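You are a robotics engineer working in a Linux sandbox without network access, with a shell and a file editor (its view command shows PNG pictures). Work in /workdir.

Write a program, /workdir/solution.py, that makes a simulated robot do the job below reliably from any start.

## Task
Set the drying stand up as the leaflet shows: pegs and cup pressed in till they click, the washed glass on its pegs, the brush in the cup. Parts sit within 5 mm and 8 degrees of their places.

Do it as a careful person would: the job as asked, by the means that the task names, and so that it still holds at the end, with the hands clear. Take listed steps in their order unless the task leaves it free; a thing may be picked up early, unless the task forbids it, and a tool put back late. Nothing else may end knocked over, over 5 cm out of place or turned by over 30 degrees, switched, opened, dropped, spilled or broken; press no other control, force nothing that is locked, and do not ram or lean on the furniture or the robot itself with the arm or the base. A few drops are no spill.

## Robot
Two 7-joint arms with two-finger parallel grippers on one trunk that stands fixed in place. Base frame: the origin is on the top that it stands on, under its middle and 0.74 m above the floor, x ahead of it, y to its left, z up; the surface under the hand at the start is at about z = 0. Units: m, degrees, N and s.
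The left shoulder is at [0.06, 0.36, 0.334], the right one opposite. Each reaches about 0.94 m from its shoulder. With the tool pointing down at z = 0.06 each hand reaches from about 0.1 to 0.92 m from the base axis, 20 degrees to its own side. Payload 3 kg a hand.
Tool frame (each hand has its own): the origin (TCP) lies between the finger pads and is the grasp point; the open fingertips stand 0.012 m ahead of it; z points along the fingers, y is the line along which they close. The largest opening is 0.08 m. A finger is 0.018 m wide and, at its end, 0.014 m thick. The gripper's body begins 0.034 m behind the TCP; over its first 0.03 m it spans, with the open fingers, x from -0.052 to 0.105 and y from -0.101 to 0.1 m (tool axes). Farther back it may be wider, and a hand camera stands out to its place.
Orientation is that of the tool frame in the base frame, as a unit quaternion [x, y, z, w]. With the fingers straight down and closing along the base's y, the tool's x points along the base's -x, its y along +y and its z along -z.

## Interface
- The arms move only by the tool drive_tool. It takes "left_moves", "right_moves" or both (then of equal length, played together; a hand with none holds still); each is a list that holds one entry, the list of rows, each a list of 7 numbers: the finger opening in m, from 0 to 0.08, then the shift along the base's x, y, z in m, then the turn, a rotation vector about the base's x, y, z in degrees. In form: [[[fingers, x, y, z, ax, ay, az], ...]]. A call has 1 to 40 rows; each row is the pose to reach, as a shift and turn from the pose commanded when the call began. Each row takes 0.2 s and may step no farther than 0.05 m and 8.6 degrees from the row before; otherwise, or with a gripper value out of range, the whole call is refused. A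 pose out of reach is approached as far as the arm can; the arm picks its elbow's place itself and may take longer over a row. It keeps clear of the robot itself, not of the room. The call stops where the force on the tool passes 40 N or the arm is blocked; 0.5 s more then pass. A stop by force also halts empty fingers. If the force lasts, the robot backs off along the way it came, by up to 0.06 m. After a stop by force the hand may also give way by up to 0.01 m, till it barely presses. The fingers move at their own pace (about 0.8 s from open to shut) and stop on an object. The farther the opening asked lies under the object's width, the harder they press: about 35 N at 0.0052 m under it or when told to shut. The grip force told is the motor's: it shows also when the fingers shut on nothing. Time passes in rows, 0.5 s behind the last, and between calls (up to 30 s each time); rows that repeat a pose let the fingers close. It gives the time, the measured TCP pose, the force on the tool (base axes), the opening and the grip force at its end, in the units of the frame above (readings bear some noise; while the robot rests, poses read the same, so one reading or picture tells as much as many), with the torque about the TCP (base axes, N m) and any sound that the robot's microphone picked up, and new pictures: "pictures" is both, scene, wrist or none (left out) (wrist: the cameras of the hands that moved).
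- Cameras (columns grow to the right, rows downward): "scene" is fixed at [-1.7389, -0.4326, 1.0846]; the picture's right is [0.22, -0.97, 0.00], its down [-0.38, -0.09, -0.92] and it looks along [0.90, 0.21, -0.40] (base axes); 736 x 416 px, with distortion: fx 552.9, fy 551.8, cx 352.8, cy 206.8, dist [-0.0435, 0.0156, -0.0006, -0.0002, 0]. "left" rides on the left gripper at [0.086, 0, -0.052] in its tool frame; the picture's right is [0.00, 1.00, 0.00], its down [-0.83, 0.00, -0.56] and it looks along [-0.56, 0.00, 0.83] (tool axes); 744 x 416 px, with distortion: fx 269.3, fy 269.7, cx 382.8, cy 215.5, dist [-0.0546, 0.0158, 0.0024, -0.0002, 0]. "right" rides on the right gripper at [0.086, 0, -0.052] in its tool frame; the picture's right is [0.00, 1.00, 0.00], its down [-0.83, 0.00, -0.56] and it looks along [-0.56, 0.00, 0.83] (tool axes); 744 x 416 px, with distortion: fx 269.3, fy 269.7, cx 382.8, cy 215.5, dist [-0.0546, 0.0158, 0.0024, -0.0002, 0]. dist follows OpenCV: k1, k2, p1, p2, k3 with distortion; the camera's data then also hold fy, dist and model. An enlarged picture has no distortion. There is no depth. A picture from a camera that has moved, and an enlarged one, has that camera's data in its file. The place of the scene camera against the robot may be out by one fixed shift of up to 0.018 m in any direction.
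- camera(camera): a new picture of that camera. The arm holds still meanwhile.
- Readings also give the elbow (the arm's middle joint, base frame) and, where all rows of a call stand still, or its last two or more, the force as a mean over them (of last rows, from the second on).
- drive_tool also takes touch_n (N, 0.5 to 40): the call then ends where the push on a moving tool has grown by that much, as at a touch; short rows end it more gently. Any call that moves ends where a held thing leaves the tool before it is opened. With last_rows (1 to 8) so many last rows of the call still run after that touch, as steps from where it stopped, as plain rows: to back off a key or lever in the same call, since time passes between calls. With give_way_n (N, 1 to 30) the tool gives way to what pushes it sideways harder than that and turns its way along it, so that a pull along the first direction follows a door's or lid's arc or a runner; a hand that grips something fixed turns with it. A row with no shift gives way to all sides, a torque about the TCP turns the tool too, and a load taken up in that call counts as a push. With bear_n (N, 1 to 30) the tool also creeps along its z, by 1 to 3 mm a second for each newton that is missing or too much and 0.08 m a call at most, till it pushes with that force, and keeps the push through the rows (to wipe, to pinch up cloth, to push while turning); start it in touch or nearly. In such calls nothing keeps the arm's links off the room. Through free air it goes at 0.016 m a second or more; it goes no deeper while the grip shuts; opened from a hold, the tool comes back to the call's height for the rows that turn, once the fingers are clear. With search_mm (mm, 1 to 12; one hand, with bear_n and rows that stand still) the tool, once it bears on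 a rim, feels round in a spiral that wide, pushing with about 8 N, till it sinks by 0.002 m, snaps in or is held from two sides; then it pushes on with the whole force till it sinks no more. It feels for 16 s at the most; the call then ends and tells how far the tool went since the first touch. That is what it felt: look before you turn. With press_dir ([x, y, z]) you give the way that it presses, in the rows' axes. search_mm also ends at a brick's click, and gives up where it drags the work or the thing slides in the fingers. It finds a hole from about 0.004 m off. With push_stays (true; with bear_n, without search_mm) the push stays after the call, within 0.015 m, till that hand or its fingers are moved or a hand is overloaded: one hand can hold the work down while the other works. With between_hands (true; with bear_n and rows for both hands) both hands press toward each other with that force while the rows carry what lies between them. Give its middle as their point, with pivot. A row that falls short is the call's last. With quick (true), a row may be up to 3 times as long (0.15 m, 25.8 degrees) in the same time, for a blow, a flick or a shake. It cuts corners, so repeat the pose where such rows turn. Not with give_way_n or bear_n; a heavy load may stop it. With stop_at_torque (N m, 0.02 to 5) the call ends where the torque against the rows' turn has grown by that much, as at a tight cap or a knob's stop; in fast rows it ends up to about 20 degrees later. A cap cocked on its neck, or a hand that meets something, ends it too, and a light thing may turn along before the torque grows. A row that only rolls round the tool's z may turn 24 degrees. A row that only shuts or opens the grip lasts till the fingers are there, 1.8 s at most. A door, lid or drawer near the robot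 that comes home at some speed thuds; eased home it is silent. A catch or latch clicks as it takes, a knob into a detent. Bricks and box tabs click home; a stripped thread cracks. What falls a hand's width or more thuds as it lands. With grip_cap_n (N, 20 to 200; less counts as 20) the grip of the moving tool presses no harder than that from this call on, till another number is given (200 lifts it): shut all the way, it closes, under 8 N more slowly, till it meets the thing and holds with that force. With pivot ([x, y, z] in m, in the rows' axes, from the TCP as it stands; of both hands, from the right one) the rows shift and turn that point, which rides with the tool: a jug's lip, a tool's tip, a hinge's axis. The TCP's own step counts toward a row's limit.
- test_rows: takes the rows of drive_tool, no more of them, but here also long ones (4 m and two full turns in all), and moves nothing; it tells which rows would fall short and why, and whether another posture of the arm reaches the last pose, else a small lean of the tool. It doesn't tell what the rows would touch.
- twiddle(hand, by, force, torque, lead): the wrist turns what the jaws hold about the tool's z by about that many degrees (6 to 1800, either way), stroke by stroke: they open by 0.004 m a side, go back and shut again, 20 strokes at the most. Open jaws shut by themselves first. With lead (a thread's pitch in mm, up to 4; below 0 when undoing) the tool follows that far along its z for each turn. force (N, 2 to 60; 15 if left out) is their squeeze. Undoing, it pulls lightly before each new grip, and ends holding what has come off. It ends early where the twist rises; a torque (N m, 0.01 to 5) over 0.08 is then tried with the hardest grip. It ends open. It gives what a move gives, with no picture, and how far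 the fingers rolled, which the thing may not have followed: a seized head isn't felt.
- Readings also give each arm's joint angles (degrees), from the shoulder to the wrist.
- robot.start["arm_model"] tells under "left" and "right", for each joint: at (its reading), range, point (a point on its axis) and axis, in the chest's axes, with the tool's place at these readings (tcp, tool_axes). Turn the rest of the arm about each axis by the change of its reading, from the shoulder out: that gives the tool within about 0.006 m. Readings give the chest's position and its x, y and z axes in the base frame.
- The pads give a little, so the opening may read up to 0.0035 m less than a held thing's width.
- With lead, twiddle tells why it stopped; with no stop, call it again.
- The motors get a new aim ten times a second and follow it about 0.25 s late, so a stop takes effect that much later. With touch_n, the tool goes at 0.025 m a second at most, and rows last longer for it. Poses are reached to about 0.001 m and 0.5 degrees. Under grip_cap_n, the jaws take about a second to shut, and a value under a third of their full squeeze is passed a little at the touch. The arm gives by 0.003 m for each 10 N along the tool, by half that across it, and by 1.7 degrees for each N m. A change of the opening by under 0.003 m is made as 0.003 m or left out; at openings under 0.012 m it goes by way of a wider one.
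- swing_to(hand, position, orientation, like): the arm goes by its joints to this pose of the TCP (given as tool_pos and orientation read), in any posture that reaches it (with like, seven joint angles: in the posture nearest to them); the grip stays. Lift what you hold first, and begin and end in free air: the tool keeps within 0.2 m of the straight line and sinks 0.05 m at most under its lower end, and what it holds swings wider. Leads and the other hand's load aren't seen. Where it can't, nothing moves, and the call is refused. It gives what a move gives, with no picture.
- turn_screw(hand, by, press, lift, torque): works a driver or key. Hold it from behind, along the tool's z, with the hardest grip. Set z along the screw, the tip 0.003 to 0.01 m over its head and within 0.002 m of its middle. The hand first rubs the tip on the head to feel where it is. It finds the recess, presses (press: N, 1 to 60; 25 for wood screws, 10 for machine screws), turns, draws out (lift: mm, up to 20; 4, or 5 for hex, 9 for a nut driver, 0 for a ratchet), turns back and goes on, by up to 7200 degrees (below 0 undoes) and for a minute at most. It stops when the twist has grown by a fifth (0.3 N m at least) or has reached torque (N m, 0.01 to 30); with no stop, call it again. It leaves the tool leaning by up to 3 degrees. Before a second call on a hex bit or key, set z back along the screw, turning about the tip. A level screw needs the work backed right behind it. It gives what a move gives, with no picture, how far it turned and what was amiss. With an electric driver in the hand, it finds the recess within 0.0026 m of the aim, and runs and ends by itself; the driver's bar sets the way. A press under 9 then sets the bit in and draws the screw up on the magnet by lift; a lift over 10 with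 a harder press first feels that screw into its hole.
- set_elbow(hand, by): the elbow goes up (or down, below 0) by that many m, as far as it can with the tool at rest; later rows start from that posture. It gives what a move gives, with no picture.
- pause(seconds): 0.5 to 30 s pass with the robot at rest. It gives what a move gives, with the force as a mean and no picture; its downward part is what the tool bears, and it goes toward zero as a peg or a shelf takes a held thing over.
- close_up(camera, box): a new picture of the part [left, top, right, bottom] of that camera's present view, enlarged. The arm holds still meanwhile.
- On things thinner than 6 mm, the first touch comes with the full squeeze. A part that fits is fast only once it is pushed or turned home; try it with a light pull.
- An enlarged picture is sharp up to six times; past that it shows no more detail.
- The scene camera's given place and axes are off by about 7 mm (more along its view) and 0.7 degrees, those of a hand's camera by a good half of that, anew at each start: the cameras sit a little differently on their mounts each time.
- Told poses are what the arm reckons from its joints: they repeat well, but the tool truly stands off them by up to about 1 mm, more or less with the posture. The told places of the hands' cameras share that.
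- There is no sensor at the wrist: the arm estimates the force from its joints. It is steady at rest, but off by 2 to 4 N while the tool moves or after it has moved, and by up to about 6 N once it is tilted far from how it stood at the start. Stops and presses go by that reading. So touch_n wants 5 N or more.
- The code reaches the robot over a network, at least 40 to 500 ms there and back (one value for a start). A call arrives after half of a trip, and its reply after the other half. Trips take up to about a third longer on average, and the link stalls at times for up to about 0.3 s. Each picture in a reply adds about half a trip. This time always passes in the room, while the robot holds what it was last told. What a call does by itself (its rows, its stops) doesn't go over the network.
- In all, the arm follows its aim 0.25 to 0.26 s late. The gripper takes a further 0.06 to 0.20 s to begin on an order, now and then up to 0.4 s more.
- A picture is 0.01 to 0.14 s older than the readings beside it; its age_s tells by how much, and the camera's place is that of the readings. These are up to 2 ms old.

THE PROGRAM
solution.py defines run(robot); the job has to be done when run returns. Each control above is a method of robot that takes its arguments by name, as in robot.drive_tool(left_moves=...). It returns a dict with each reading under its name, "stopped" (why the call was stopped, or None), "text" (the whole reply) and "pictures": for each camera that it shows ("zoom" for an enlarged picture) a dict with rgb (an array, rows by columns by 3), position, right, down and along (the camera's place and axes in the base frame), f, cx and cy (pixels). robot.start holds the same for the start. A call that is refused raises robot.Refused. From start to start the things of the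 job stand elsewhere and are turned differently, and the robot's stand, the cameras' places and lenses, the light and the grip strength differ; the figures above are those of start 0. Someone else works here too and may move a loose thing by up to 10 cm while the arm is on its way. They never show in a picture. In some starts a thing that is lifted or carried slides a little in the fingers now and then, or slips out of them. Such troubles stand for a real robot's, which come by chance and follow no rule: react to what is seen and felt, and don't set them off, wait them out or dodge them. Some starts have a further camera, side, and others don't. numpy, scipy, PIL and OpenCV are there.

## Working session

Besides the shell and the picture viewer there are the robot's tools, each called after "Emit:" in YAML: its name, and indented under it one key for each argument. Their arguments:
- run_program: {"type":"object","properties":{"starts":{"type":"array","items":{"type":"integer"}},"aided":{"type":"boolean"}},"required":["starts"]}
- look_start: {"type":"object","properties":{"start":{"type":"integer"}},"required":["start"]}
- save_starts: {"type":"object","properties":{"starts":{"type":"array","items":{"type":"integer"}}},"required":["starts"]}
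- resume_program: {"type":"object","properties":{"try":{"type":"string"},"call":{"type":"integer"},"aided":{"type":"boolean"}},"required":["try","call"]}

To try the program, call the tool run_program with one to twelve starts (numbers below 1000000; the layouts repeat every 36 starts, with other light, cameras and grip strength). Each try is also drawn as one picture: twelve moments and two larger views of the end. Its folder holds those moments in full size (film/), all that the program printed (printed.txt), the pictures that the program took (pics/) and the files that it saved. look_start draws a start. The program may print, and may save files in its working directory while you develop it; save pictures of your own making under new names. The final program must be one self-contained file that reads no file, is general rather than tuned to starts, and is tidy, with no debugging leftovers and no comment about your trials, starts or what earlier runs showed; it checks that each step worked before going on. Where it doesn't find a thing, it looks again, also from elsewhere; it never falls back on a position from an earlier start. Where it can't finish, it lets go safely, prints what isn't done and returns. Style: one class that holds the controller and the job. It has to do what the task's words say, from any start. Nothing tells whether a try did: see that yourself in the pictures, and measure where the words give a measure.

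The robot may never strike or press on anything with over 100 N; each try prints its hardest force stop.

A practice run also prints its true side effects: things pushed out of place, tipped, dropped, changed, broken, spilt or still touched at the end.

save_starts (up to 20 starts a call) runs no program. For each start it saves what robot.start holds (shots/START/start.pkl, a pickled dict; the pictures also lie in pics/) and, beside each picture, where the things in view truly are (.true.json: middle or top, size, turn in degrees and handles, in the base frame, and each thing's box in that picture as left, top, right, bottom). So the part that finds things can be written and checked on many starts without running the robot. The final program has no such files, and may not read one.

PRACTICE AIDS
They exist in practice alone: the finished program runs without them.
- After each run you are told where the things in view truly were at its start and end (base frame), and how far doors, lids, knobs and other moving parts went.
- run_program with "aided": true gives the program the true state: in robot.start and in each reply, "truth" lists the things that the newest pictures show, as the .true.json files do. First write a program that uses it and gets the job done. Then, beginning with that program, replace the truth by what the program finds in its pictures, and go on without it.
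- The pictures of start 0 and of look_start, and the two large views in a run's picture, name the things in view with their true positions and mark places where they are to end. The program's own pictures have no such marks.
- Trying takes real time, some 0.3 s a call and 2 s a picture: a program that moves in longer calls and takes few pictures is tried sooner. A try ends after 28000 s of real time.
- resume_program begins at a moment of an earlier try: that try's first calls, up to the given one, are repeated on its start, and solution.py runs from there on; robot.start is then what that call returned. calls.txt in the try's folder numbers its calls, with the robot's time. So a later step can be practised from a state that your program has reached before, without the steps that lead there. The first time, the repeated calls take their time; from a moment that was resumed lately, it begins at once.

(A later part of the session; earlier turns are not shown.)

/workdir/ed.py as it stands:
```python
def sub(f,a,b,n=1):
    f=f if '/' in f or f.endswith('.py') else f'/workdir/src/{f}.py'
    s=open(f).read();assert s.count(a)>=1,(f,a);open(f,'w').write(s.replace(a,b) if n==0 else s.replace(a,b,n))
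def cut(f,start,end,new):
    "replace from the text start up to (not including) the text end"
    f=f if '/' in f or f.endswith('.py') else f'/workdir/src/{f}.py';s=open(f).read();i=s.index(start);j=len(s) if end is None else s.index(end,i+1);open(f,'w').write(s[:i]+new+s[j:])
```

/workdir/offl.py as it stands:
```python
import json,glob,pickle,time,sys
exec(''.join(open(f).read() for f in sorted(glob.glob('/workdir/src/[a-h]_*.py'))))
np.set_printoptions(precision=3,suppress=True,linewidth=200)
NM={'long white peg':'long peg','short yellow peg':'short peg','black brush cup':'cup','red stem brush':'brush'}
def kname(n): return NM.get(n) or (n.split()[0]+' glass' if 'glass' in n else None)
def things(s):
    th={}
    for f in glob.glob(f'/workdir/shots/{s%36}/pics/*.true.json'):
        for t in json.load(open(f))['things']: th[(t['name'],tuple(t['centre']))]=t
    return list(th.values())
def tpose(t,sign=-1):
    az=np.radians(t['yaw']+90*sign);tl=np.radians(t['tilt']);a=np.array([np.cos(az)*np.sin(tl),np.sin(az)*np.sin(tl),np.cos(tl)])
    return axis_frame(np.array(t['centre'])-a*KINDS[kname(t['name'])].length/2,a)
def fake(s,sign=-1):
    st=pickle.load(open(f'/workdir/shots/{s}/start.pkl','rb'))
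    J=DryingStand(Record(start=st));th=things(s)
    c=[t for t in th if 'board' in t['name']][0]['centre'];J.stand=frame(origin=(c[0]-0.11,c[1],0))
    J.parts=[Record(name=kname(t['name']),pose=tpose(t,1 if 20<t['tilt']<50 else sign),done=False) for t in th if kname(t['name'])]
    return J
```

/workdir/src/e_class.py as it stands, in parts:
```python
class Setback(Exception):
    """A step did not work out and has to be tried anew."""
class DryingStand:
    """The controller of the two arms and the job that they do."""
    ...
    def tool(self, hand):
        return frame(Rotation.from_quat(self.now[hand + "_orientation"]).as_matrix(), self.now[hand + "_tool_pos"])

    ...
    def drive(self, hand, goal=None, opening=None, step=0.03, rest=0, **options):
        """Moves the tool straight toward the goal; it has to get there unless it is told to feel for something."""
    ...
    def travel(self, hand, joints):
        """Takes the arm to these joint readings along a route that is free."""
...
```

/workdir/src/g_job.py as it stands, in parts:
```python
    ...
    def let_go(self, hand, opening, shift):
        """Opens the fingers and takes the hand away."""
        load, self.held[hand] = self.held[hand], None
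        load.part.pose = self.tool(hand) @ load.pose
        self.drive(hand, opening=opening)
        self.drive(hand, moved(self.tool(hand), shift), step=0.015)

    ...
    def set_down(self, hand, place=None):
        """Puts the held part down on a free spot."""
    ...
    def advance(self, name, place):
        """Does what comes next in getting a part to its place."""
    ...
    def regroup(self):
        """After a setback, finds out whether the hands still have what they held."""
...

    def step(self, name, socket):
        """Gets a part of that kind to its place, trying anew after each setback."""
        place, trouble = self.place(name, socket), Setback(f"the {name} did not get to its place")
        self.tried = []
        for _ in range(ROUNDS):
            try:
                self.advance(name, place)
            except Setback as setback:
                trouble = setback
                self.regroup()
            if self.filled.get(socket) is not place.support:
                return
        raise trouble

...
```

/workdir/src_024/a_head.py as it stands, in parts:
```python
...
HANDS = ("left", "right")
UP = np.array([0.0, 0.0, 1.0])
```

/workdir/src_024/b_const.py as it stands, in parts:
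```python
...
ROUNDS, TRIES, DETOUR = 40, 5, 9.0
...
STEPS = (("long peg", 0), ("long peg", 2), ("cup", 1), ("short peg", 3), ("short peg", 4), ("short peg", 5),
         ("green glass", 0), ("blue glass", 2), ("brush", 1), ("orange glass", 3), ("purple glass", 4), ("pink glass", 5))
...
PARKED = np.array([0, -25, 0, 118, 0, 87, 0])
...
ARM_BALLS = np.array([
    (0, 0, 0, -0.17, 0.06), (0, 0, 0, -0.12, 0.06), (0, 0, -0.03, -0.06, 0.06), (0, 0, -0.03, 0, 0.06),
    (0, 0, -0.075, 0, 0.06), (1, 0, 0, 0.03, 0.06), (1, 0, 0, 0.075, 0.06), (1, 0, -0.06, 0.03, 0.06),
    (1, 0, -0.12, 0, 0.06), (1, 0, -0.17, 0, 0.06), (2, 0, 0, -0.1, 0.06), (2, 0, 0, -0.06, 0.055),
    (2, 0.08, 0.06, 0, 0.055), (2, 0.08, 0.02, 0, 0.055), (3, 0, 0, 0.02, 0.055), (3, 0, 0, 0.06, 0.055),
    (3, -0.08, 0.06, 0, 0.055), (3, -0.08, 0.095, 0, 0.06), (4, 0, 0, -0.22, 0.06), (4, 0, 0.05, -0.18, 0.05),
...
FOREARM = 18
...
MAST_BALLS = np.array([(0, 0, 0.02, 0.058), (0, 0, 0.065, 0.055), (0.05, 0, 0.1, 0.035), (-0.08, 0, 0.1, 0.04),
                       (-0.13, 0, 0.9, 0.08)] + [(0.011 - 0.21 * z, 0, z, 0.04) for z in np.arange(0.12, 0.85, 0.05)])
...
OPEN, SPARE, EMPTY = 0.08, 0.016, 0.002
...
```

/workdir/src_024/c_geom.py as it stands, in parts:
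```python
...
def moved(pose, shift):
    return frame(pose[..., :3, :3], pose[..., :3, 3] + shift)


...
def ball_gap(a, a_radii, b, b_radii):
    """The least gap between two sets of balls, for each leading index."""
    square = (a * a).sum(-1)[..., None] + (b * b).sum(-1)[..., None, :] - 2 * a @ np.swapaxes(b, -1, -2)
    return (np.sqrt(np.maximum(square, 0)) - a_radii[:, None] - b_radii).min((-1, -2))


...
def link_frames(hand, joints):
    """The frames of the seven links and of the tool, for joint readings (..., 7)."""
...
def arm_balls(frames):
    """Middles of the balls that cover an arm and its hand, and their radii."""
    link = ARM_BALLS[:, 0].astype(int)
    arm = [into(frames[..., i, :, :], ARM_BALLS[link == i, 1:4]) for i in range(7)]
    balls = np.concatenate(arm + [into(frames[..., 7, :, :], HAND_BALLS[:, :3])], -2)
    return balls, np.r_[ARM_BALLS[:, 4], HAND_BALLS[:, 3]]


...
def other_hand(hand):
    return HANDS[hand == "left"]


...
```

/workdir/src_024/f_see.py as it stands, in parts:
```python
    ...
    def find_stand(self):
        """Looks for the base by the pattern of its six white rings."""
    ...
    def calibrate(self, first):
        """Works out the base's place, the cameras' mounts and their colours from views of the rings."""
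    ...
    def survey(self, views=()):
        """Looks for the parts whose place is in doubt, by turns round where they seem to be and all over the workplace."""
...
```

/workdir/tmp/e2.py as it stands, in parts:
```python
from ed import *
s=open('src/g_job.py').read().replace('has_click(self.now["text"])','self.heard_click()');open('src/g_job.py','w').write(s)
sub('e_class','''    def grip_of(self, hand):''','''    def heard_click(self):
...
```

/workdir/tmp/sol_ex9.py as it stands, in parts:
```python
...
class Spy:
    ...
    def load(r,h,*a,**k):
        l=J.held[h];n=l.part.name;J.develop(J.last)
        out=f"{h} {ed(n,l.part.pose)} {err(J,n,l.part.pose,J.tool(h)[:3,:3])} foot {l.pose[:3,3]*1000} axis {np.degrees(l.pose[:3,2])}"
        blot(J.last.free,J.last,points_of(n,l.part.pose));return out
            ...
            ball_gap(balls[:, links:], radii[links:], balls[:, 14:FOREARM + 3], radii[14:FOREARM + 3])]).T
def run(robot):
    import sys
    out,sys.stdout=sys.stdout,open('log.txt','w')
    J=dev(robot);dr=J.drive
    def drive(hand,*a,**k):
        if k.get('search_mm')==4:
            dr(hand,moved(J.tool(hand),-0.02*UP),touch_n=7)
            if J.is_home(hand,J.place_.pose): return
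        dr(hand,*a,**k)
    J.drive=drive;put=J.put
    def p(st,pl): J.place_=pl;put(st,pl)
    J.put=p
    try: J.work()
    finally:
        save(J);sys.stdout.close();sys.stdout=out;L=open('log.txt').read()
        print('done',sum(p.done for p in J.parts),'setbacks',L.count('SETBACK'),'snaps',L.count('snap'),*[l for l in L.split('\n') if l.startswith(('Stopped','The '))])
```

```bash
cd /workdir && cat > t_g4.py <<'E'
from offl import *
acc=[];ref=[]
for f in sorted(glob.glob('runs/02[1-7]*/data.pkl')):
    D=pickle.load(open(f,'rb'));now=D['start']
    for n,k,a,r in D['log']:
        if k=='swing_to':
            h=a['hand'];o=other_hand(h);q=np.array(a['like'])
            b,ra=arm_balls(link_frames(h,q));ob,orad=arm_balls(link_frames(o,np.array(now[o+'_joint angles'],float)));L=len(ARM_BALLS)
            g=[ball_gap(b[8:FOREARM],ra[8:FOREARM],MAST_BALLS[:,:3],MAST_BALLS[:,3]),ball_gap(b[FOREARM:L],ra[FOREARM:L],MAST_BALLS[:,:3],MAST_BALLS[:,3]),ball_gap(b[L:],ra[L:],MAST_BALLS[:,:3],MAST_BALLS[:,3]),
               ball_gap(b[8:L],ra[8:L],ob[:10],orad[:10]),ball_gap(b[L:],ra[L:],ob[:10],orad[:10]),ball_gap(b[8:],ra[8:],ob[10:],orad[10:])]
            (ref if r is None else acc).append((f[5:16],n,h[0],np.array(g)*1000,q,np.array(a['position'])*1000,None if r is None else np.abs(np.array(r[h+'_joint angles'])-q).max()))
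        if r and 'left_joint angles' in r: now=r
A=np.array([x[3] for x in acc]);np.set_printoptions(precision=0)
print(len(A),len(ref));print(np.sort(A,0)[[0,2,5,10,20,50]])
seen=set()
for x in ref:
    key=(x[0],tuple(x[4].round()))
    if key not in seen and x[3].min()<120: seen.add(key);print(x[0],x[1],x[2],x[3],x[4],x[5])
E
OPENBLAS_NUM_THREADS=1 python t_g4.py | head -50
```

```text
4205 67
[[ 47.  20.  17.  18.  21.  -3.]
 [ 67.  23.  24.  26.  35.  -2.]
 [ 69.  51.  31.  29.  43.  -2.]
 [ 70.  60.  50.  34.  45.   9.]
 [106.  70.  67.  42.  52.  10.]
 [154.  89.  96.  58.  71.  27.]]
023_start17 248 l [151. 212. 256.  56.  51. 158.] [ 55.  44.  27.  85. -22.  57. -62.] [ 231. -334.  157.]
023_start17 255 l [184. 234. 245.  49.  41. 169.] [ 46.  50.  41.  84. -35.  62. -56.] [ 220. -330.  141.]
023_start17 260 l [140. 204. 266.  53.  48. 158.] [ 59.  43.  22.  85. -18.  56. -94.] [ 231. -334.  157.]
023_start17 266 l [181. 228. 259.  43.  31. 162.] [ 47.  49.  41.  83. -34.  64. -87.] [ 212. -330.  159.]
023_start17 267 l [206. 245. 268.  47.  37. 145.] [ 41.  52.  51.  82. -41.  68. -83.] [ 215. -332.  178.]
023_start17 272 l [142. 204. 278.  60.  53. 138.] [ 59.  40.  23.  84. -17.  59. -95.] [ 231. -334.  186.]
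023_start17 278 l [137. 203. 258.  51.  49. 174.] [ 59.  44.  21.  85. -18.  54. -94.] [ 231. -334.  136.]
023_start17 279 l [174. 226. 256.  49.  38. 170.] [ 49.  49.  38.  84. -31.  61. -88.] [ 218. -331.  144.]
023_start17 280 l [196. 241. 264.  53.  40. 154.] [ 43.  51.  46.  83. -38.  64. -85.] [ 221. -332.  161.]
023_start17 284 l [196. 240. 240.  53.  25. 175.] [ 44.  53.  46.  83. -30.  66. -84.] [ 194. -319.  137.]
023_start17 285 l [222. 254. 245.  43.  24. 170.] [ 38.  59.  57.  82. -45.  71. -81.] [ 198. -323.  142.]
023_start17 295 l [188. 235. 242.  45.  38. 174.] [ 45.  52.  43.  83. -37.  63. -55.] [ 216. -329.  136.]
023_start17 296 l [211. 249. 245.  48.  40. 165.] [ 40.  56.  51.  83. -45.  66. -52.] [ 219. -331.  142.]
027_start53 265 l [151. 211. 254.  56.  51. 159.] [ 55.  43.  27.  85. -22.  56. -62.] [ 231. -333.  157.]
027_start53 273 l [190. 234. 251.  46.  35. 159.] [ 45.  50.  44.  83. -36.  64. -56.] [ 214. -330.  162.]
027_start53 274 l [213. 250. 260.  50.  38. 142.] [ 39.  53.  53.  83. -43.  68. -53.] [ 217. -331.  180.]
027_start53 279 l [141. 204. 265.  53.  48. 159.] [ 59.  42.  22.  85. -18.  56. -94.] [ 231. -333.  157.]
027_start53 283 l [182. 229. 257.  43.  32. 163.] [ 46.  49.  42.  84. -34.  63. -87.] [ 212. -328.  158.]
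027_start53 284 l [208. 246. 266.  47.  37. 146.] [ 40.  52.  51.  83. -41.  67. -83.] [ 215. -329.  177.]
027_start53 289 l [137. 202. 257.  50.  49. 175.] [ 59.  44.  21.  86. -18.  54. -94.] [ 231. -333.  136.]
027_start53 293 l [181. 228. 261.  43.  29. 161.] [ 47.  49.  42.  83. -33.  64. -87.] [ 209. -332.  163.]
027_start53 294 l [207. 246. 277.  47.  41. 134.] [ 41.  51.  52.  81. -40.  69. -84.] [ 215. -334.  195.]
```

```bash
cd /workdir && sed -n 90,300p src/c_geom.py
```

```text
def box_edge_points(boxes):
    share = np.array([(x, y, z) for x in (0, 1) for y in (0, 0.25, 0.5, 0.75, 1) for z in (0, 1)])
    return (boxes[:, None, 0] * (1 - share) + boxes[:, None, 1] * share).reshape(-1, 3)


def link_frames(hand, joints):
    """The frames of the seven links and of the tool, for joint readings (..., 7)."""
    q = np.asarray(joints, float) * JOINT_SIGN[hand] + JOINT_ZERO
    pose, frames = frame(origin=ARM_FOOT[hand]), []
    for i, (a, d, alpha) in enumerate(LINKS):
        twist = turn(0, alpha)
        pose = pose @ frame(twist @ turn(2, q[..., i]), twist @ (a, 0, d))
        frames.append(pose)
    return np.stack(frames + [pose @ frame(turn(2, TOOL_TURN), (0, 0, TOOL_LENGTH))], -3)


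def arm_balls(frames):
    """Middles of the balls that cover an arm and its hand, and their radii."""
    link = ARM_BALLS[:, 0].astype(int)
    arm = [into(frames[..., i, :, :], ARM_BALLS[link == i, 1:4]) for i in range(7)]
    balls = np.concatenate(arm + [into(frames[..., 7, :, :], HAND_BALLS[:, :3])], -2)
    return balls, np.r_[ARM_BALLS[:, 4], HAND_BALLS[:, 3]]


def posture_gap(hand, a, b):
    """How far the links of an arm at the joint readings a are from where they are at b, at the most."""
    return np.linalg.norm((link_frames(hand, a) - link_frames(hand, b))[:, :3, 3], axis=1).max()


def joint_room(joints):
    return np.minimum(joints - JOINT_LOW, JOINT_HIGH - joints).min(-1)


def postures(hand, poses, step=8.0):
    """All joint readings that reach the tool poses, sampled over the last joint, and their pose index."""
    last = np.arange(JOINT_LOW[6] + 4, JOINT_HIGH[6] - 3, step) * JOINT_SIGN[hand][6] + JOINT_ZERO[6]
    index, q7 = np.repeat(np.arange(len(poses)), len(last)), np.tile(last, len(poses))
    axes6 = poses[index, :3, :3] @ turn(2, -TOOL_TURN - q7) @ turn(0, -90)
    wrist = poses[index, :3, 3] - TOOL_LENGTH * poses[index, :3, 2] - LINKS[6][0] * axes6[:, :, 0]
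    v = np.einsum("nij,ni->nj", axes6, ARM_FOOT[hand] + LINKS[0][1] * UP - wrist)
    upper, fore = complex(-LINKS[3][0], -LINKS[2][1]), complex(LINKS[4][0], LINKS[4][1])
    with np.errstate(invalid="ignore"):
        bend = np.arccos((abs(upper) ** 2 + abs(fore) ** 2 - (v * v).sum(1)) / (2 * abs(upper) * abs(fore)))
        q4 = bend + np.angle(upper) - np.angle(fore)
        v4 = upper * np.exp(-1j * q4) - fore
        roll = np.arcsin(v[:, 2] / v4.real)
    ok = np.isfinite(roll)
    index, q7, axes6, v, q4, v4, roll = (x[ok] for x in (index, q7, axes6, v, np.degrees(q4), v4, roll))
    found = []
    for q5 in (roll, np.pi - roll):
        q6 = np.degrees(np.arctan2(v4.imag, v4.real * np.cos(q5)) - np.arctan2(v[:, 1], v[:, 0]))
        q5 = np.degrees(q5)
        m = axes6 @ turn(2, -q6) @ turn(0, -90) @ turn(2, -q5) @ turn(0, 90) @ turn(2, -q4) @ turn(0, -90)
        for s in (1, -1):
            shoulder = np.degrees([np.arctan2(s * m[:, 1, 2], s * m[:, 0, 2]), s * np.arccos(np.clip(m[:, 2, 2], -1, 1)),
                                   np.arctan2(s * m[:, 2, 1], -s * m[:, 2, 0])])
            found.append(np.column_stack([*shoulder, q4, q5, q6, q7]))
    joints = (np.concatenate(found) - JOINT_ZERO) * JOINT_SIGN[hand]
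    joints = (joints - JOINT_LOW) % 360 + JOINT_LOW
    ok = joint_room(joints) > 3
    return joints[ok], np.tile(index, 4)[ok]


def straight_path(hand, joints, goal):
    """The joint readings along a straight tool move with the least joint motion, as the arm makes it."""
    joints = np.array(joints, float)
    start = link_frames(hand, joints)[7]
    shift, spin = pose_gap(start, goal)
    count = int(max(np.linalg.norm(shift) / 0.01, np.linalg.norm(spin) / 4)) + 1
    path = [joints]
    for t in np.arange(1, count + 1) / count:
        aim = frame(Rotation.from_rotvec(spin * t, degrees=True).as_matrix() @ start[:3, :3], start[:3, 3] + shift * t)
        for _ in range(3):
            frames = link_frames(hand, joints)
            axes = frames[:7, :3, 2] * JOINT_SIGN[hand][:, None]
            jacobian = np.hstack([np.cross(axes, frames[7, :3, 3] - frames[:7, :3, 3]), axes]).T
            miss, twist = pose_gap(frames[7], aim)
            error = np.r_[miss, np.radians(twist)]
            joints = joints + np.degrees(jacobian.T @ np.linalg.solve(jacobian @ jacobian.T + 1e-5 * np.eye(6), error))
        if np.linalg.norm(error) > 1e-3 or np.abs(joints - path[-1]).max() > 15:
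            return None
        path.append(joints)


def joint_line(a, b):
    return np.linspace(a, b, int(np.abs((b - a) * JOINT_SWEEP).max() / 2) + 2)


def swings(hand, a, b):
    """The corners that cut a stretch in joint space into swings along which the tool stays near a straight line."""
    tips = link_frames(hand, joint_line(a, b))[:, 7, :3, 3]
    stray = np.linalg.norm(tips - np.linspace(tips[0], tips[-1], len(tips)), axis=1).max()
    if stray < 0.12 and tips[:, 2].min() > min(tips[0, 2], tips[-1, 2]) - 0.025 and np.abs(b - a)[:6].max() < 80:
        return [b] if np.abs(b - a).max() > 0.3 else []
    return swings(hand, a, (a + b) / 2) + swings(hand, (a + b) / 2, b)


def make_grip(pose, width, cost=0.0, skew=0, span=None):
    """A grip: the tool's pose in the part's frame, and the part's width between the pads.

    A skewed grip comes in turned about the fingers' length and has to span more; the pads turn the part as they shut.
    """
    return Record(pose=pose, width=width, cost=cost, skew=skew, span=span or width)


def hand_gaps(points, pose, opening):
    """How far each point is from the hand's body and from its fingers."""
    boxes = hand_boxes(opening)
    gaps = box_distance(out_of(pose, points)[:, None], boxes[:, 0], boxes[:, 1])
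    return gaps[:, :len(HAND_BOXES)].min(1), gaps[:, len(HAND_BOXES):].min(1)


def cross_grips(name, places, leans, depths):
    """The grips across a kind of part at which neither fingers nor hand meet the rest of it, with their leans."""
    points = skin(name, 0.003)
    for rank, (height, width) in enumerate(places):
        wider = np.hypot(points[:, 0], points[:, 1]) > width / 2 + 0.0003
        for lean, depth in zip(*combinations(leans, depths)):
            axes = turn(1, lean + 180)
            pose = frame(axes, height * UP - (PAD_MIDDLE - depth) * axes[:, 2])
            body, fingers = hand_gaps(points, pose, width)
            if body.min() > 0.004 and fingers[wider].min(initial=1) > 0.0015:
                yield lean, make_grip(pose, width, (depth / 0.004) ** 2 + 0.7 * rank)


@lru_cache
def putting_grips(name):
    """The grips from above, by which a part can be put in."""
    return [make_grip(grip.pose, grip.width, grip.cost + (lean / 30) ** 2)
            for lean, grip in cross_grips(name, KINDS[name].holds, range(-60, 61, 15), [0.0])]


@lru_cache
def square_grips(name):
    """All grips that come in square to a part: across it, or lengthwise."""
    shape = KINDS[name]
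    found = [make_grip(grip.pose, grip.width, grip.cost + min(((abs(lean) - 90) / 50) ** 2, 1) + (lean > 0))
             for lean, grip in cross_grips(name, shape.takes, range(-180, 180, 15), (0, 0.004, -0.003, -0.0055))]
    return found + [make_grip(frame(turn(1, -90) @ turn(2, flip), (PAD_MIDDLE + aside, 0, height)), width, 2.5)
                    for height, width, aside in shape.pinches for flip in (90, -90)]


@lru_cache
def passing_grips(name):
    """The grips that leave the other hand room to take the part over."""
    rolls = frame(turn(2, np.arange(0, 360, 90)))
    return [grip for grip in square_grips(name) if any(
        passing_gap(grip, rolls @ way.pose, way.width).max() > 0.003 for way in putting_grips(name))]


@lru_cache
def lifting_grips(name):
    """The grips that serve at least for moving a part elsewhere: anywhere along it, and skewed ones too."""
    shape = KINDS[name]
    places = [(height, 2 * high[0]) for low, high in zip(*shape.sections) if high[0] > 0.003
              for height in np.linspace(low[1], high[1], int((high[1] - low[1]) / 0.014) + 3)[1:-1]]
    found = list(square_grips(name))
    for place in places:
        for lean, grip in cross_grips(name, [place], range(-180, 180, 15), (0, -0.003, -0.0055)):
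            for skew in (0, -15, 15, -30, 30, -45, 45) if 40 < abs(lean) < 140 else (0,):
                spans = (span for span in np.arange(grip.width, OPEN - 0.006, 0.004) if not skew
                         or np.min(hand_gaps(skin(name, 0.004), grip.pose @ frame(turn(2, skew)), span)) > 0)
                if span := next(spans, None):
                    cost = grip.cost + 1 + abs(skew) / 10 + abs(place[0] - shape.core) / 0.02
                    found.append(make_grip(grip.pose, grip.width, cost, skew, span))
    return found


def hands_gap(a, a_opening, b, b_opening):
    """The least gap between a hand at poses a and the other at poses b, along the axes that can part their boxes."""
    between = np.linalg.inv(a) @ b
    theirs = np.swapaxes(between[..., :3, :3], -1, -2)
    ours = np.broadcast_to(np.eye(3), theirs.shape)
    axes = np.concatenate([ours, theirs] + [unit(np.cross(axis, theirs)) for axis in np.eye(3)], -2)
    spans = []
    for pose, opening in ((frame(), a_opening), (between, b_opening)):
        boxes = hand_boxes(opening)
        middles = axes @ np.swapaxes(into(pose, boxes.mean(1)), -1, -2)
        spans += [middles, np.abs(axes @ pose[..., :3, :3]) @ np.ptp(boxes, axis=1).T / 2]
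    gaps = np.abs(spans[0][..., None] - spans[2][..., None, :]) - spans[1][..., None] - spans[3][..., None, :]
    return gaps.max(-3).min((-1, -2))


def passing_gap(give, hold, width):
    """The least gap between the hands while one comes to the poses hold and shuts, and the other opens and leaves."""
    steps = (0, 0.01, 0.025, 0.05)
    return np.min([hands_gap(give.pose, give.width, moved(hold, step * UP), width + SPARE) for step in steps]
                  + [hands_gap(backed(give.pose, step), give.width + SPARE, hold, width) for step in steps]
                  + [hands_gap(give.pose, give.width, hold, width)], 0)


def ways_in(stance):
    """Where a hand may come from to a part that rests: from above or aslant in the plane of its pads, far or near."""
    across = stance.pose[:3, 1]
    up = unit(UP - across * across[2])
    return [length * unit(up + slant * np.cross(up, across)) for length in (0.065, 0.04) for slant in (0, 0.35, -0.35, 0.8, -0.8)]


def backed(pose, distance):
    return moved(pose, -distance * pose[..., :3, 2])


def other_hand(hand):
    return HANDS[hand == "left"]


def combinations(*values):
    return [grid.ravel() for grid in np.meshgrid(*values, indexing="ij")]
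```

```bash
cd /workdir && sed -n 1,259p src/d_vis.py; sed -n 303,330p src/d_vis.py
```

```text
def make_view(picture, hand):
    """A picture with its camera model; the pose is corrected later by the camera's mount."""
    axes = np.column_stack([picture["right"], picture["down"], picture["along"]])
    told = frame(Rotation.from_matrix(axes).as_matrix(), picture["position"])
    dist = np.zeros(5) if picture.get("dist") is None else np.array(picture["dist"], float)
    return Record(hand=hand, told=told, pose=told, dist=dist, rgb=picture["rgb"],
                  free=np.ones(picture["rgb"].shape[:2], np.uint8), tone=None, cue=(None, None), cover=None,
                  focal=np.array([picture["f"], picture.get("fy", picture["f"])]),
                  middle=np.array([picture["cx"], picture["cy"]]) - 0.5)


def edge_map(view):
    """The direction of the edge at each pixel, as the cosine and sine of twice its angle, faded where it is faint."""
    smooth = blur(view.tone, 0.7)
    across, down = (cv2.Sobel(smooth, -1, dx, 1 - dx, scale=1 / 8) for dx in (1, 0))
    energy = (across ** 2 + down ** 2).sum(-1) + (0.015 * smooth[..., 0] + 1) ** 2
    return np.dstack([(across ** 2 - down ** 2).sum(-1), 2 * (across * down).sum(-1)]) * (view.free / energy)[..., None]


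def ramp(value, low, high):
    return np.clip((value - low) / (high - low), 0, 1)


def colour_cue(view, colour):
    """How much each pixel looks like a part of that colour, from 0 to 1."""
    if view.cue[0] != colour:
        light, red, yellow = blur(view.tone, 0.8).transpose(2, 0, 1)
        level = np.median(light[::4, ::4])
        strength = np.hypot(red, yellow) / (light + 0.1 * level)
        millimetre = 0.001 * view.focal[0] / max(view.pose[2, 3], 0.1)
        if colour in TINTS:
            behind = cv2.medianBlur(view.rgb, min(int(35 * millimetre), 70) * 2 + 1)
            _, red, yellow = (np.log((blur(np.float32(view.rgb), 0.8) + 3) / (behind + 3.0)) @ OPPONENTS.T).transpose(2, 0, 1)
            strength = np.hypot(red, yellow)
        if colour == "black":
            cue = ramp(light / level, 0.68, 0.48) * ramp(strength, 0.3, 0.2)
        elif colour == "white":
            size = int(6.5 * millimetre) * 2 + 3
            ridge = cv2.morphologyEx(light, cv2.MORPH_TOPHAT, np.ones((size, size), np.uint8))
            cue = ramp(ridge / (light + 1), 0.02, 0.1) * ramp(strength, 0.15, 0.09) * ramp(light / level, 0.6, 0.8)
        else:
            hue, spread, weak, strong, glaring = (PAINTS | TINTS)[colour]
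            off = np.abs((np.degrees(np.arctan2(red, yellow)) - hue + 180) % 360 - 180)
            cue = ramp(off, spread + 5, spread - 3) * ramp(strength, weak, strong) * ramp(strength, glaring + 0.1, glaring)
        view.cue = colour, np.float32(cue * view.free)
    return view.cue[1]


def project(view, points):
    """Pixels of points; those behind the camera or far beside it land outside the picture."""
    p = (points - view.pose[:3, 3]) @ view.pose[:3, :3]
    x, y = (np.clip(p[..., i] / np.maximum(p[..., 2], 1e-6), -2, 2) for i in (0, 1))
    k1, k2, p1, p2, k3 = view.dist
    r2 = x * x + y * y
    gain = 1 + r2 * (k1 + r2 * (k2 + r2 * k3))
    bent = [x * gain + 2 * p1 * x * y + p2 * (r2 + 2 * x * x), y * gain + p1 * (r2 + 2 * y * y) + 2 * p2 * x * y]
    return np.stack(bent, -1) * view.focal + view.middle


def in_picture(view, pixels, margin=2):
    """Whether pixels lie inside the picture and are not hidden by the camera's own hand."""
    inside = ((pixels >= margin) & (pixels <= np.array(view.rgb.shape[1::-1]) - 1 - margin)).all(-1)
    return inside & (sample(view.free, pixels) > 0)


def shade(view, points):
    """Notes how near to the camera known things come at each pixel, from points on them."""
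    depths = out_of(view.pose, points)[:, 2]
    view.cover = np.full(view.free.shape, 9, np.float32)
    for depth, *pixel in sorted(np.column_stack([depths, project(view, points)])[depths > 0.03].tolist(), reverse=True):
        cv2.circle(view.cover, np.int32(pixel), int(0.004 * view.focal[0] / depth), depth + 0.008, -1)


def in_sight(view, points):
    """Whether points show in the picture, with neither the hand nor a known thing in front of them."""
    pixels = project(view, points)
    open_ = view.cover is None or out_of(view.pose, points)[:, 2] < sample(view.cover, pixels)
    return in_picture(view, pixels, 4) & open_


def sample(image, pixels):
    """The image's values at pixels (..., 2)."""
    flat = np.resize(pixels.astype(np.float32).reshape(-1, 2), (pixels[..., 0].size // 1024 + 1, 1024, 2))
    values = cv2.remap(image, flat, None, cv2.INTER_LINEAR, borderMode=cv2.BORDER_REPLICATE)
    return values.reshape(-1, *image.shape[2:])[:pixels[..., 0].size].reshape(pixels.shape[:-1] + image.shape[2:])


def plan_grid(low, high, height, spacing):
    x, y = np.meshgrid(np.arange(low[0], high[0], spacing), np.arange(low[1], high[1], spacing), indexing="ij")
    return np.stack([x, y, np.full_like(x, height)], -1)


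def blur(image, sigma):
    return cv2.GaussianBlur(image, (0, 0), sigma)


def ring_map(view, grid, spacing):
    """How much each place of a level grid looks like the middle of a socket's white ring."""
    pixels = project(view, grid)
    plan = sample(np.float32(view.rgb).mean(-1), pixels)
    half = int(0.013 / spacing)
    radius = np.hypot(*np.mgrid[-half:half + 1, -half:half + 1]) * spacing
    pattern = blur(np.float32((radius > HOLE_RADIUS) & (radius < RING_RADIUS)), 0.0008 / spacing)
    match = cv2.matchTemplate(cv2.copyMakeBorder(plan, *[half] * 4, cv2.BORDER_REPLICATE), pattern, cv2.TM_CCOEFF_NORMED)
    return match * in_picture(view, pixels, 6)


def match_sockets(view, middle, radius):
    """How well the best pose of the base within a square round the middle fits the rings in a view, and that pose."""
    grid = plan_grid(middle - radius, middle + radius, BASE_TOP, 0.001)
    match = blur(cv2.dilate(ring_map(view, grid, 0.001), np.ones((5, 5))), 1)
    best = 0, None
    for yaw in range(-88, 89, 2):
        steps = np.round(SOCKETS @ turn(2, yaw).T / 0.001).astype(int)
        total = sum(np.roll(match, -step[:2], (0, 1)) for step in steps) / len(steps)
        if total.max() > best[0]:
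            best = total.max(), frame(turn(2, yaw), grid.reshape(-1, 3)[total.argmax()] * (1, 1, 0))
    return best


def ring_middle(view, guess, reach):
    """The middle of the ring near a guessed place, on the same level, or None."""
    spacing = 0.0005
    grid = plan_grid(guess - reach - 0.013, guess + reach + 0.013, guess[2], spacing)
    match = ring_map(view, grid, spacing) * (np.linalg.norm(grid - guess, axis=-1) < reach)
    if match.max() < 0.7:
        return None
    middle = grid.reshape(-1, 3)[match.argmax()]
    around = np.radians(np.arange(0, 360, 7.5))
    spokes = np.column_stack([np.cos(around), np.sin(around), 0 * around])
    radii = np.arange(0.003, 0.0115, 0.0002)
    for _ in range(4):
        light = sample(np.float32(view.rgb).mean(-1), project(view, middle + spokes[:, None] * radii[:, None]))
        light = np.maximum(light - (light.max(1, keepdims=True) + np.median(light[:, -1])) / 2, 0) + 1e-9
        reach_out = light @ radii / light.sum(1)
        terms = np.column_stack([spokes[:, :2], np.ones(len(spokes))])
        middle = middle + np.r_[np.linalg.lstsq(terms, reach_out, rcond=None)[0][:2], 0]
    return middle if np.std(reach_out) < 0.0004 else None


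def blot(mask, view, points):
    """Clears a mask where the hull of those points lies that are in front of the camera."""
    points = points[out_of(view.pose, points)[:, 2] > 0.01]
    if len(points) > 2:
        cv2.fillConvexPoly(mask, cv2.convexHull(np.int32(project(view, points))), 0)


@lru_cache
def contour_marks(name, spacing):
    """Places on a part's rims and sides that can show as contour: z, radius, normal, angle and whether on a side."""
    outline = KINDS[name].outline
    closed = np.vstack([(outline[0, 0], 0), outline, (outline[-1, 0], 0)])
    runs = np.diff(closed, axis=0)
    normals = unit(runs[:, ::-1] * (-1, 1))
    marks = []
    for (z, r), before, after in zip(outline, normals[:-1], normals[1:]):
        if before[1] * after[0] - before[0] * after[1] > 0.05:
            count = max(6, int(2 * np.pi * r / spacing))
            marks += [(z, r, *unit(before + after), 2 * np.pi * i / count, 0) for i in range(count)]
    for start, run, normal in zip(closed, runs, normals):
        count = int(run[0] / spacing)
        marks += [(*(start + run * (i + 0.5) / count), *normal, way, 1) for i in range(count) for way in (-1, 1)]
    return np.array(marks).T


def contour(view, name, pose, spacing):
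    """Points that may lie on a part's outer contour at poses (..., 4, 4), their outward directions, and which do."""
    z, r, rise, spread, around, side = contour_marks(name, spacing)
    eye = out_of(pose, view.pose[None, :3, 3])
    graze = side * r / (np.hypot(eye[..., 0], eye[..., 1]) + 1e-9)
    around = np.arctan2(eye[..., 1], eye[..., 0]) + np.where(side, around * np.arccos(np.minimum(graze, 1)), around)
    c, s, zero = np.cos(around), np.sin(around), np.zeros_like(around)
    points, normal = np.stack([r * c, r * s, z + zero], -1), np.stack([spread * c, spread * s, rise + zero], -1)
    sight = unit(points - eye)
    across = unit(np.cross(sight, np.stack([-s, c, zero], -1)))
    outward = np.where(side[:, None], normal, across * np.sign((across * normal).sum(-1, keepdims=True)))
    shown = ~pierces(KINDS[name].outline, points + 0.00005 * outward, sight) & (graze < 1)
    return into(pose, points), outward @ np.swapaxes(pose[..., :3, :3], -1, -2), shown


def pierces(outline, points, sight):
    """Whether the lines through the points along the sight directions pass through the solid."""
    nearest = -(points[..., :2] * sight[..., :2]).sum(-1) / ((sight[..., :2] ** 2).sum(-1) + 1e-12)
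    climb = np.where(np.abs(sight[..., 2]) < 1e-9, 1e-9, sight[..., 2])
    hit = np.zeros(nearest.shape, bool)
    for (z0, r0), (z1, r1) in zip(outline[:-1], outline[1:]):
        if z1 > z0:
            ends = (z0 - points[..., 2]) / climb, (z1 - points[..., 2]) / climb
            p = points + np.clip(nearest, np.minimum(*ends), np.maximum(*ends))[..., None] * sight
            hit |= np.hypot(p[..., 0], p[..., 1]) < r0 + (r1 - r0) * (p[..., 2] - z0) / (z1 - z0)
    return hit


def edge_offsets(view, points, outward, reach):
    """How far outward of each contour point the picture shows an edge, how clear it is, and a pixel's size there."""
    pixels = project(view, points)
    way = (project(view, points + 0.001 * outward) - pixels) / 0.001
    pixel = 1 / np.linalg.norm(way, axis=-1)
    way = way * pixel[:, None]
    step = max(0.5, reach / np.median(pixel) / 12)
    steps, aside = np.arange(-19, 20) * step, max(1.0, step)
    line = pixels[:, None] + steps[:, None] * way[:, None]
    beside = way[:, None, ::-1] * (aside, -aside)
    lines = gaussian_filter1d(sample(view.tone, np.array([line - beside, line, line + beside])), 1.0, axis=2)
    profile = lines.mean(0)
    slope = np.linalg.norm(profile[:, 2:] - profile[:, :-2], axis=-1)
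    slant = np.linalg.norm(lines[2] - lines[0], axis=-1)[:, 1:-1] * step / aside
    clear = np.maximum(slope ** 2 - slant ** 2, 0) / (slope ** 2 + (0.02 * profile[:, 1:-1, 0] + 1.5) ** 2)
    offsets = steps[1:-1] * pixel[:, None]
    merit = (clear * np.exp(-(offsets / np.maximum(reach, 2 * pixel)[:, None]) ** 2) * slope ** 0.3)[:, 1:-1]
    merit *= (slope[:, 1:-1] >= slope[:, :-2]) & (slope[:, 1:-1] >= slope[:, 2:])
    rows, best = np.arange(len(points)), merit.argmax(1) + 1
    low, top, high = (slope[rows, best + i] for i in (-1, 0, 1))
    shift = np.clip((high - low) / (2 * (2 * top - low - high) + 1e-6), -0.5, 0.5)
    return offsets[rows, best] + shift * step * pixel, clear[rows, best] * (merit.max(1) > 0), pixel


def middle_of(name, pose):
    return pose[..., :3, 3] + pose[..., :3, 2] * KINDS[name].length / 2


def core_of(name, pose):
    """The middle of a part's bulk, which hardly moves when the part is mistaken end for end."""
    return pose[..., :3, 3] + pose[..., :3, 2] * KINDS[name].core


def fit_part(views, name, pose, reach=0.004, give=(0.02,) * 3 + (0.5,) * 3, axes=np.eye(3)):
    """The pose near the given one at which a part's contour meets the edges in the views.

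    give tells how far its middle may be off along the axes, and how far it may be turned about them (radians).
    """
    basis = np.kron(np.eye(2), axes)
    stiffness = basis @ np.diag(10 * np.asarray(give, float) ** -2) @ basis.T
    damping = np.diag([0.002 ** -2] * 3 + [0.08 ** -2] * 3)
    total = np.zeros(6)
    for near in np.geomspace(reach, 0.0005, 7):
        middle, rows = middle_of(name, pose), []
        for view in views:
            points, outward, shown = contour(view, name, pose, 0.002)
            shown &= in_sight(view, points)
            if shown.any():
                points, outward = points[shown], outward[shown]
                rows.append(np.column_stack([*edge_offsets(view, points, outward, near), outward, np.cross(points - middle, outward)]))
        if not rows:
            break
        rows = np.concatenate(rows)
        offset, clear, pixel, terms = *rows[:, :3].T, rows[:, 3:]
        change, scale = np.zeros(6), np.maximum(near / 2, 0.8 * pixel)
        for _ in range(4):
            weighted = terms.T * clear / (1 + ((offset - terms @ change) / scale) ** 2) ** 2 / scale ** 2
            change = np.linalg.solve(weighted @ terms + damping + stiffness, weighted @ offset - stiffness @ total)
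        total += change
        spin = Rotation.from_rotvec(change[3:]).as_matrix()
        pose = frame(spin @ pose[:3, :3], middle + change[:3] + spin @ (pose[:3, 3] - middle))
    return pose


def scan(view, name, poses, radius, count):
    """The few best matches among the poses, each tried at all level shifts up to the radius."""
    middle = middle_of(name, poses).mean(0)
    shifts = plan_grid((-radius, -radius), (radius, radius), 0, 0.0035).reshape(-1, 3)
    shifts = shifts[np.linalg.norm(shifts, axis=1) < radius]
    slides = project(view, middle + shifts) - project(view, middle)
    soft = 0.0016 * view.focal[0] / np.linalg.norm(middle - view.pose[:3, 3])
    edges = blur(edge_map(view), soft)
    cue = blur(colour_cue(view, KINDS[name].colour), soft)
    found = []
    for pose, points, outward, shown in zip(poses, *contour(view, name, poses, 0.005)):
        pixels = project(view, points[shown])
        way = project(view, points[shown] + 0.003 * outward[shown]) - pixels
        double = 2 * np.arctan2(way[:, 1], way[:, 0])
        at = pixels + slides[:, None]
        edged = sample(edges, at).reshape(len(at), -1) @ np.column_stack([np.cos(double), np.sin(double)]).ravel()
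        score = (edged + 0.6 * (sample(cue, at - way) - sample(cue, at + way)).sum(1)) / len(pixels)
        found.append((score.max(), moved(pose, shifts[score.argmax()])))
    best = []
    for _, pose in sorted(found, key=lambda match: -match[0]):
        if all(angle(pose[:3, 2], other[:3, 2]) > 20 or np.linalg.norm(pose[:3, 3] - other[:3, 3]) > 0.02 for other in best):
            best.append(pose)
        if len(best) == count:
            break
    return best
```

```bash
cd /workdir && cat > tmp/e4.py <<'E'
from ed import *
s=open('src/g_job.py').read()
s=s[:s.index('    def step(self')]+'''    def persist(self, action, finished):
        """Repeats an action till its goal is reached, going on after setbacks."""
        trouble, self.tried = "no way was found", []
        for _ in range(ROUNDS):
            try:
                action()
            except (Setback, self.robot.Refused) as setback:
                trouble = setback
                self.regroup()
            if finished():
                return
        raise Setback(trouble)

    def get_ready(self):
        """Finds the base and the parts."""
        for hand in HANDS:
            self.drive(hand, opening=0.014)
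        self.travel("right", PARKED)
        self.survey(self.calibrate(self.find_stand()))

    def step(self, name, socket):
        """Gets a part of that kind to its place."""
        place = self.place(name, socket)
        self.persist(lambda: self.advance(name, place), lambda: self.filled.get(socket) is not place.support)

    def clear_hand(self, hand):
        """Puts down what a hand still holds, if need be right where it is, and parks the arm."""
        for attempt in range(4):
            try:
                if self.held[hand] and attempt < 2:
                    self.set_down(hand)
                elif self.held[hand]:
                    self.drive(hand, moved(self.tool(hand), -self.tool(hand)[2, 3] * UP), touch_n=5)
                    self.let_go(hand, self.held[hand].width + SPARE, 0.08 * UP)
                return self.travel(hand, PARKED)
            except (Setback, self.robot.Refused):
                self.regroup()
        print(f"The {hand} arm could not be parked.")

    def work(self):
        """Does the leaflet's steps in their order, and ends with the hands clear."""
        left = list(STEPS)
        try:
            self.persist(self.get_ready, lambda: self.surveyed)
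            while left:
                self.step(*left[0])
                left.pop(0)
        except Setback as setback:
            print(f"Stopped, as {setback}. Not in place: {', '.join(name for name, _ in left)}.")
        for hand in sorted(HANDS, key=lambda hand: self.tool(hand)[2, 3]):
            self.clear_hand(hand)
'''
open('src/g_job.py','w').write(s)
open('src/h_run.py','w').write('''

def run(robot):
    DryingStand(robot).work()
''')
E
PYTHONPATH=. python tmp/e4.py; cat src/[a-h]_*.py > tmp/final.py; awk 'length>120{print FILENAME":"FNR": "length}' src/*.py | wc -l; awk 'length>128{print FILENAME":"FNR": "length}' src/*.py | tr '\n' ' '; python - <<'E'
import ast,re,collections
s=open('/workdir/tmp/final.py').read();t=ast.parse(s)
names=[n.name for n in ast.walk(t) if isinstance(n,ast.FunctionDef)]+[x.id for n in t.body if isinstance(n,ast.Assign) for tt in n.targets for x in ast.walk(tt) if isinstance(x,ast.Name)]
c=collections.Counter(re.findall(r'\w+',s))
print('unused',[n for n in names if c[n]<2], 'final' , c['final'])
for f in ast.walk(t):
    if isinstance(f,ast.FunctionDef):
        st={x.id for x in ast.walk(f) if isinstance(x,ast.Name) and isinstance(x.ctx,ast.Store)}|{a.arg for a in f.args.args}
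        ld={x.id for x in ast.walk(f) if isinstance(x,ast.Name) and isinstance(x.ctx,ast.Load)}
        if st-ld-{'_'}: print(f.name,st-ld-{'_'})
at={x.attr for x in ast.walk(t) if isinstance(x,ast.Attribute) and isinstance(x.ctx,ast.Load)}
print({k.arg for x in ast.walk(t) if isinstance(x,ast.Call) and getattr(x.func,'id','')=='Record' for k in x.keywords}-at,{x.attr for x in ast.walk(t) if isinstance(x,ast.Attribute) and isinstance(x.ctx,ast.Store)}-at)
E
```

```text
44
src/c_geom.py:288: 130 src/d_vis.py:245: 135 src/e_class.py:191: 129 src/e_class.py:276: 136 src/e_class.py:362: 134 src/e_class.py:366: 131 src/f_see.py:11: 129 src/f_see.py:36: 131 src/f_see.py:101: 133 src/f_see.py:130: 130 src/f_see.py:186: 129 src/g_job.py:29: 137 src/g_job.py:143: 129 src/g_job.py:158: 136 unused ['__init__'] final 7
set() {'final'}
```

```bash
cd /workdir && awk 'length>120{print substr(FILENAME,5,1) FNR "|" $0}' src/*.py
```

```text
b79|         ("green glass", 0), ("blue glass", 2), ("brush", 1), ("orange glass", 3), ("purple glass", 4), ("pink glass", 5))
c146|            shoulder = np.degrees([np.arctan2(s * m[:, 1, 2], s * m[:, 0, 2]), s * np.arccos(np.clip(m[:, 2, 2], -1, 1)),
c288|    return [length * unit(up + slant * np.cross(up, across)) for length in (0.065, 0.04) for slant in (0, 0.35, -0.35, 0.8, -0.8)]
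d35|            _, red, yellow = (np.log((blur(np.float32(view.rgb), 0.8) + 3) / (behind + 3.0)) @ OPPONENTS.T).transpose(2, 0, 1)
d46|            cue = ramp(off, spread + 5, spread - 3) * ramp(strength, weak, strong) * ramp(strength, glaring + 0.1, glaring)
d106|    match = cv2.matchTemplate(cv2.copyMakeBorder(plan, *[half] * 4, cv2.BORDER_REPLICATE), pattern, cv2.TM_CCOEFF_NORMED)
d245|                rows.append(np.column_stack([*edge_offsets(view, points, outward, near), outward, np.cross(points - middle, outward)]))
d268|    return np.array([seen.sum() / shown.sum(), np.mean(clear / (1 + (offset / np.maximum(0.0006, pixel)) ** 4)), inside.mean()])
d292|    return [fit_part([view], name, guess, 0.003, (0.002, 0.001, 0.002, 0.015, 0.05, 0.015), tool[:3, :3]) for guess in slid]
d323|        if all(angle(pose[:3, 2], other[:3, 2]) > 20 or np.linalg.norm(pose[:3, 3] - other[:3, 3]) > 0.02 for other in best):
e86|            if self.distance_to(hand, self.tried[-1][1]) < 0.005 and posture_gap(hand, self.joints(hand), joints) < 0.07:
e116|        return np.concatenate([into(self.stand, holder_points())] + [into(part.pose, skin(part.name)) for part in parts])
e173|            need = np.minimum(*[np.minimum(end + 0.0005 * np.abs(path - q).max(1), 0) for end, q in zip(ends, (start, goal))])
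e189|                aim = self.random.dirichlet((1, 1, 1)) @ [start, goal, PARKED] + self.random.normal(0, 10 + count / 10, 7)
e191|                tip = branch[-1] + (aim - branch[-1]) * min(1, self.random.choice((12, 25, 50)) / np.abs(aim - branch[-1]).max())
e211|            strain = ((joints - JOINT_EASY) / 90) ** 2 @ JOINT_WEIGHT + (np.maximum(18 - joint_room(joints), 0) / 10) ** 2
e254|        cost = cramp + np.array([way.cost for way in ways])[which] + (poses[:, 2, 1] / 0.25) ** 2 + 2 * (1 + poses[:, 2, 2])
e257|        cost += 2 * (cKDTree(self.clutter([part])).query(sight, distance_upper_bound=0.012)[0].min(-1, initial=1) < 0.012)
e276|                gaps = np.hstack([self.room_distance(points + steps), part_distance(part.name, out_of(stance.part_pose, near - steps))])
e308|        stances = [stance for hand in HANDS for stance in self.stances(hand, part, part.pose, lifting_grips(part.name), 10)]
e348|        awkward = np.array([way.cost for way in ways])[which] + 0.5 * (1 - facing) + (np.maximum(0.006 - gap, 0) / 0.002) ** 2
e351|            (0.24, 0.32), (-0.06, 0.06), (0.14, 0.21), -side * np.array([65, 90, 115]), (35, 55, 75), (-40, -20, 0, 20, 40))
e362|            offers += [(awkward[i] + give_cost[m] + take_cost[k], i, m, take[k]) for k, m in enumerate(best) if take_cost[k] < np.inf]
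e366|            if over is not None and self.way_out(giver, give[m], -0.09 * gives[:3, 2], grip.width + SPARE, part, take) is not None:
f11|            pixels, size = project(lens, (about[:, None] + 0.012 * unit(SPOKES)).reshape(-1, 3)), np.array(lens.rgb.shape[1::-1])
f36|            corners = [(x, y * LEAFLET_HALF, z) for x, z in ((LEAFLET_FOOT, BOARD_TOP), (top, LEAFLET_TOP)) for y in (-1.02, 1.02)]
f67|            rings = [(socket, ring_middle(view, guess, 0.018)) for socket, guess in zip(SOCKETS, into(self.stand, SOCKETS))]
f96|        """Looks for the parts whose place is in doubt, by turns round where they seem to be and all over the workplace."""
f100|            seem = [out_of(self.stand, core_of(part.name, part.pose)[None])[0] for part in doubtful if part.pose is not None]
f101|            targets = targets or [(x + dx, y + dy, 0.28) for x, y, _ in seem for dx, dy in ((0, -0.05), (-0.04, 0.03), (0.04, 0.03))]
f107|                views.append(self.view_from(hand, target, distance, np.arange(-60, 61, 20), (0, 8, 16), np.arange(0, 360, 45)))
f124|        tilts, turns = np.array([(tilt, around) for tilt in tilts for around in range(0, 360, step if tilt % 180 else 360)]).T
f130|        """The likeness and pose of a part near a guessed pose: on the ground, and upright if it nearly is, if the views allow."""
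f168|            merit = [sees[at] * in_picture(view, project(view, about)).mean() ** 2 / np.linalg.norm(view.pose[:3, 3] - grid[at])
f174|        """Gives parts of one kind the poses at which the views show that kind best; those seen well and twice are sure."""
f186|                    np.linalg.norm(core_of(name, match.pose) - core_of(name, other.pose)) > 0.02 for other in known + found[:i])]
f213|            if other is not part and other.sure and not other.done and np.linalg.norm((other.pose - part.pose)[:2, 3]) < 0.24:
g16|                       key=lambda fit: agreement(view, name, fit)[1] + 0.05 * (fit is pose) - 3 * apart(name, fit, expected))
g24|        """Shows the held part from the side to the other hand's camera, since its own hardly sees how the part leans."""
g29|        pose = max(slid_fits(view, name, expected, tool), key=lambda fit: agreement(view, name, fit)[1] - 3 * apart(name, fit, expected))
g143|        about = points_of(place.support.name, place.support.pose) if place.support else into(self.stand, SOCKETS[[place.socket]])
g152|            self.drive(hand, moved(self.tool(hand), (stance.pose[2, 3] + place.rise - self.tool(hand)[2, 3]) * UP), touch_n=20)
g158|        if not (seen or self.sits(part, home, self.view_from(hand, home[:3, 3], 0.22, (-60, -20, 20, 60), (30,), (90, 135, 225, 270)))):
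g198|        """Picks up the loose part of that kind that is easiest to get to its place, or else to move to a better spot."""
```

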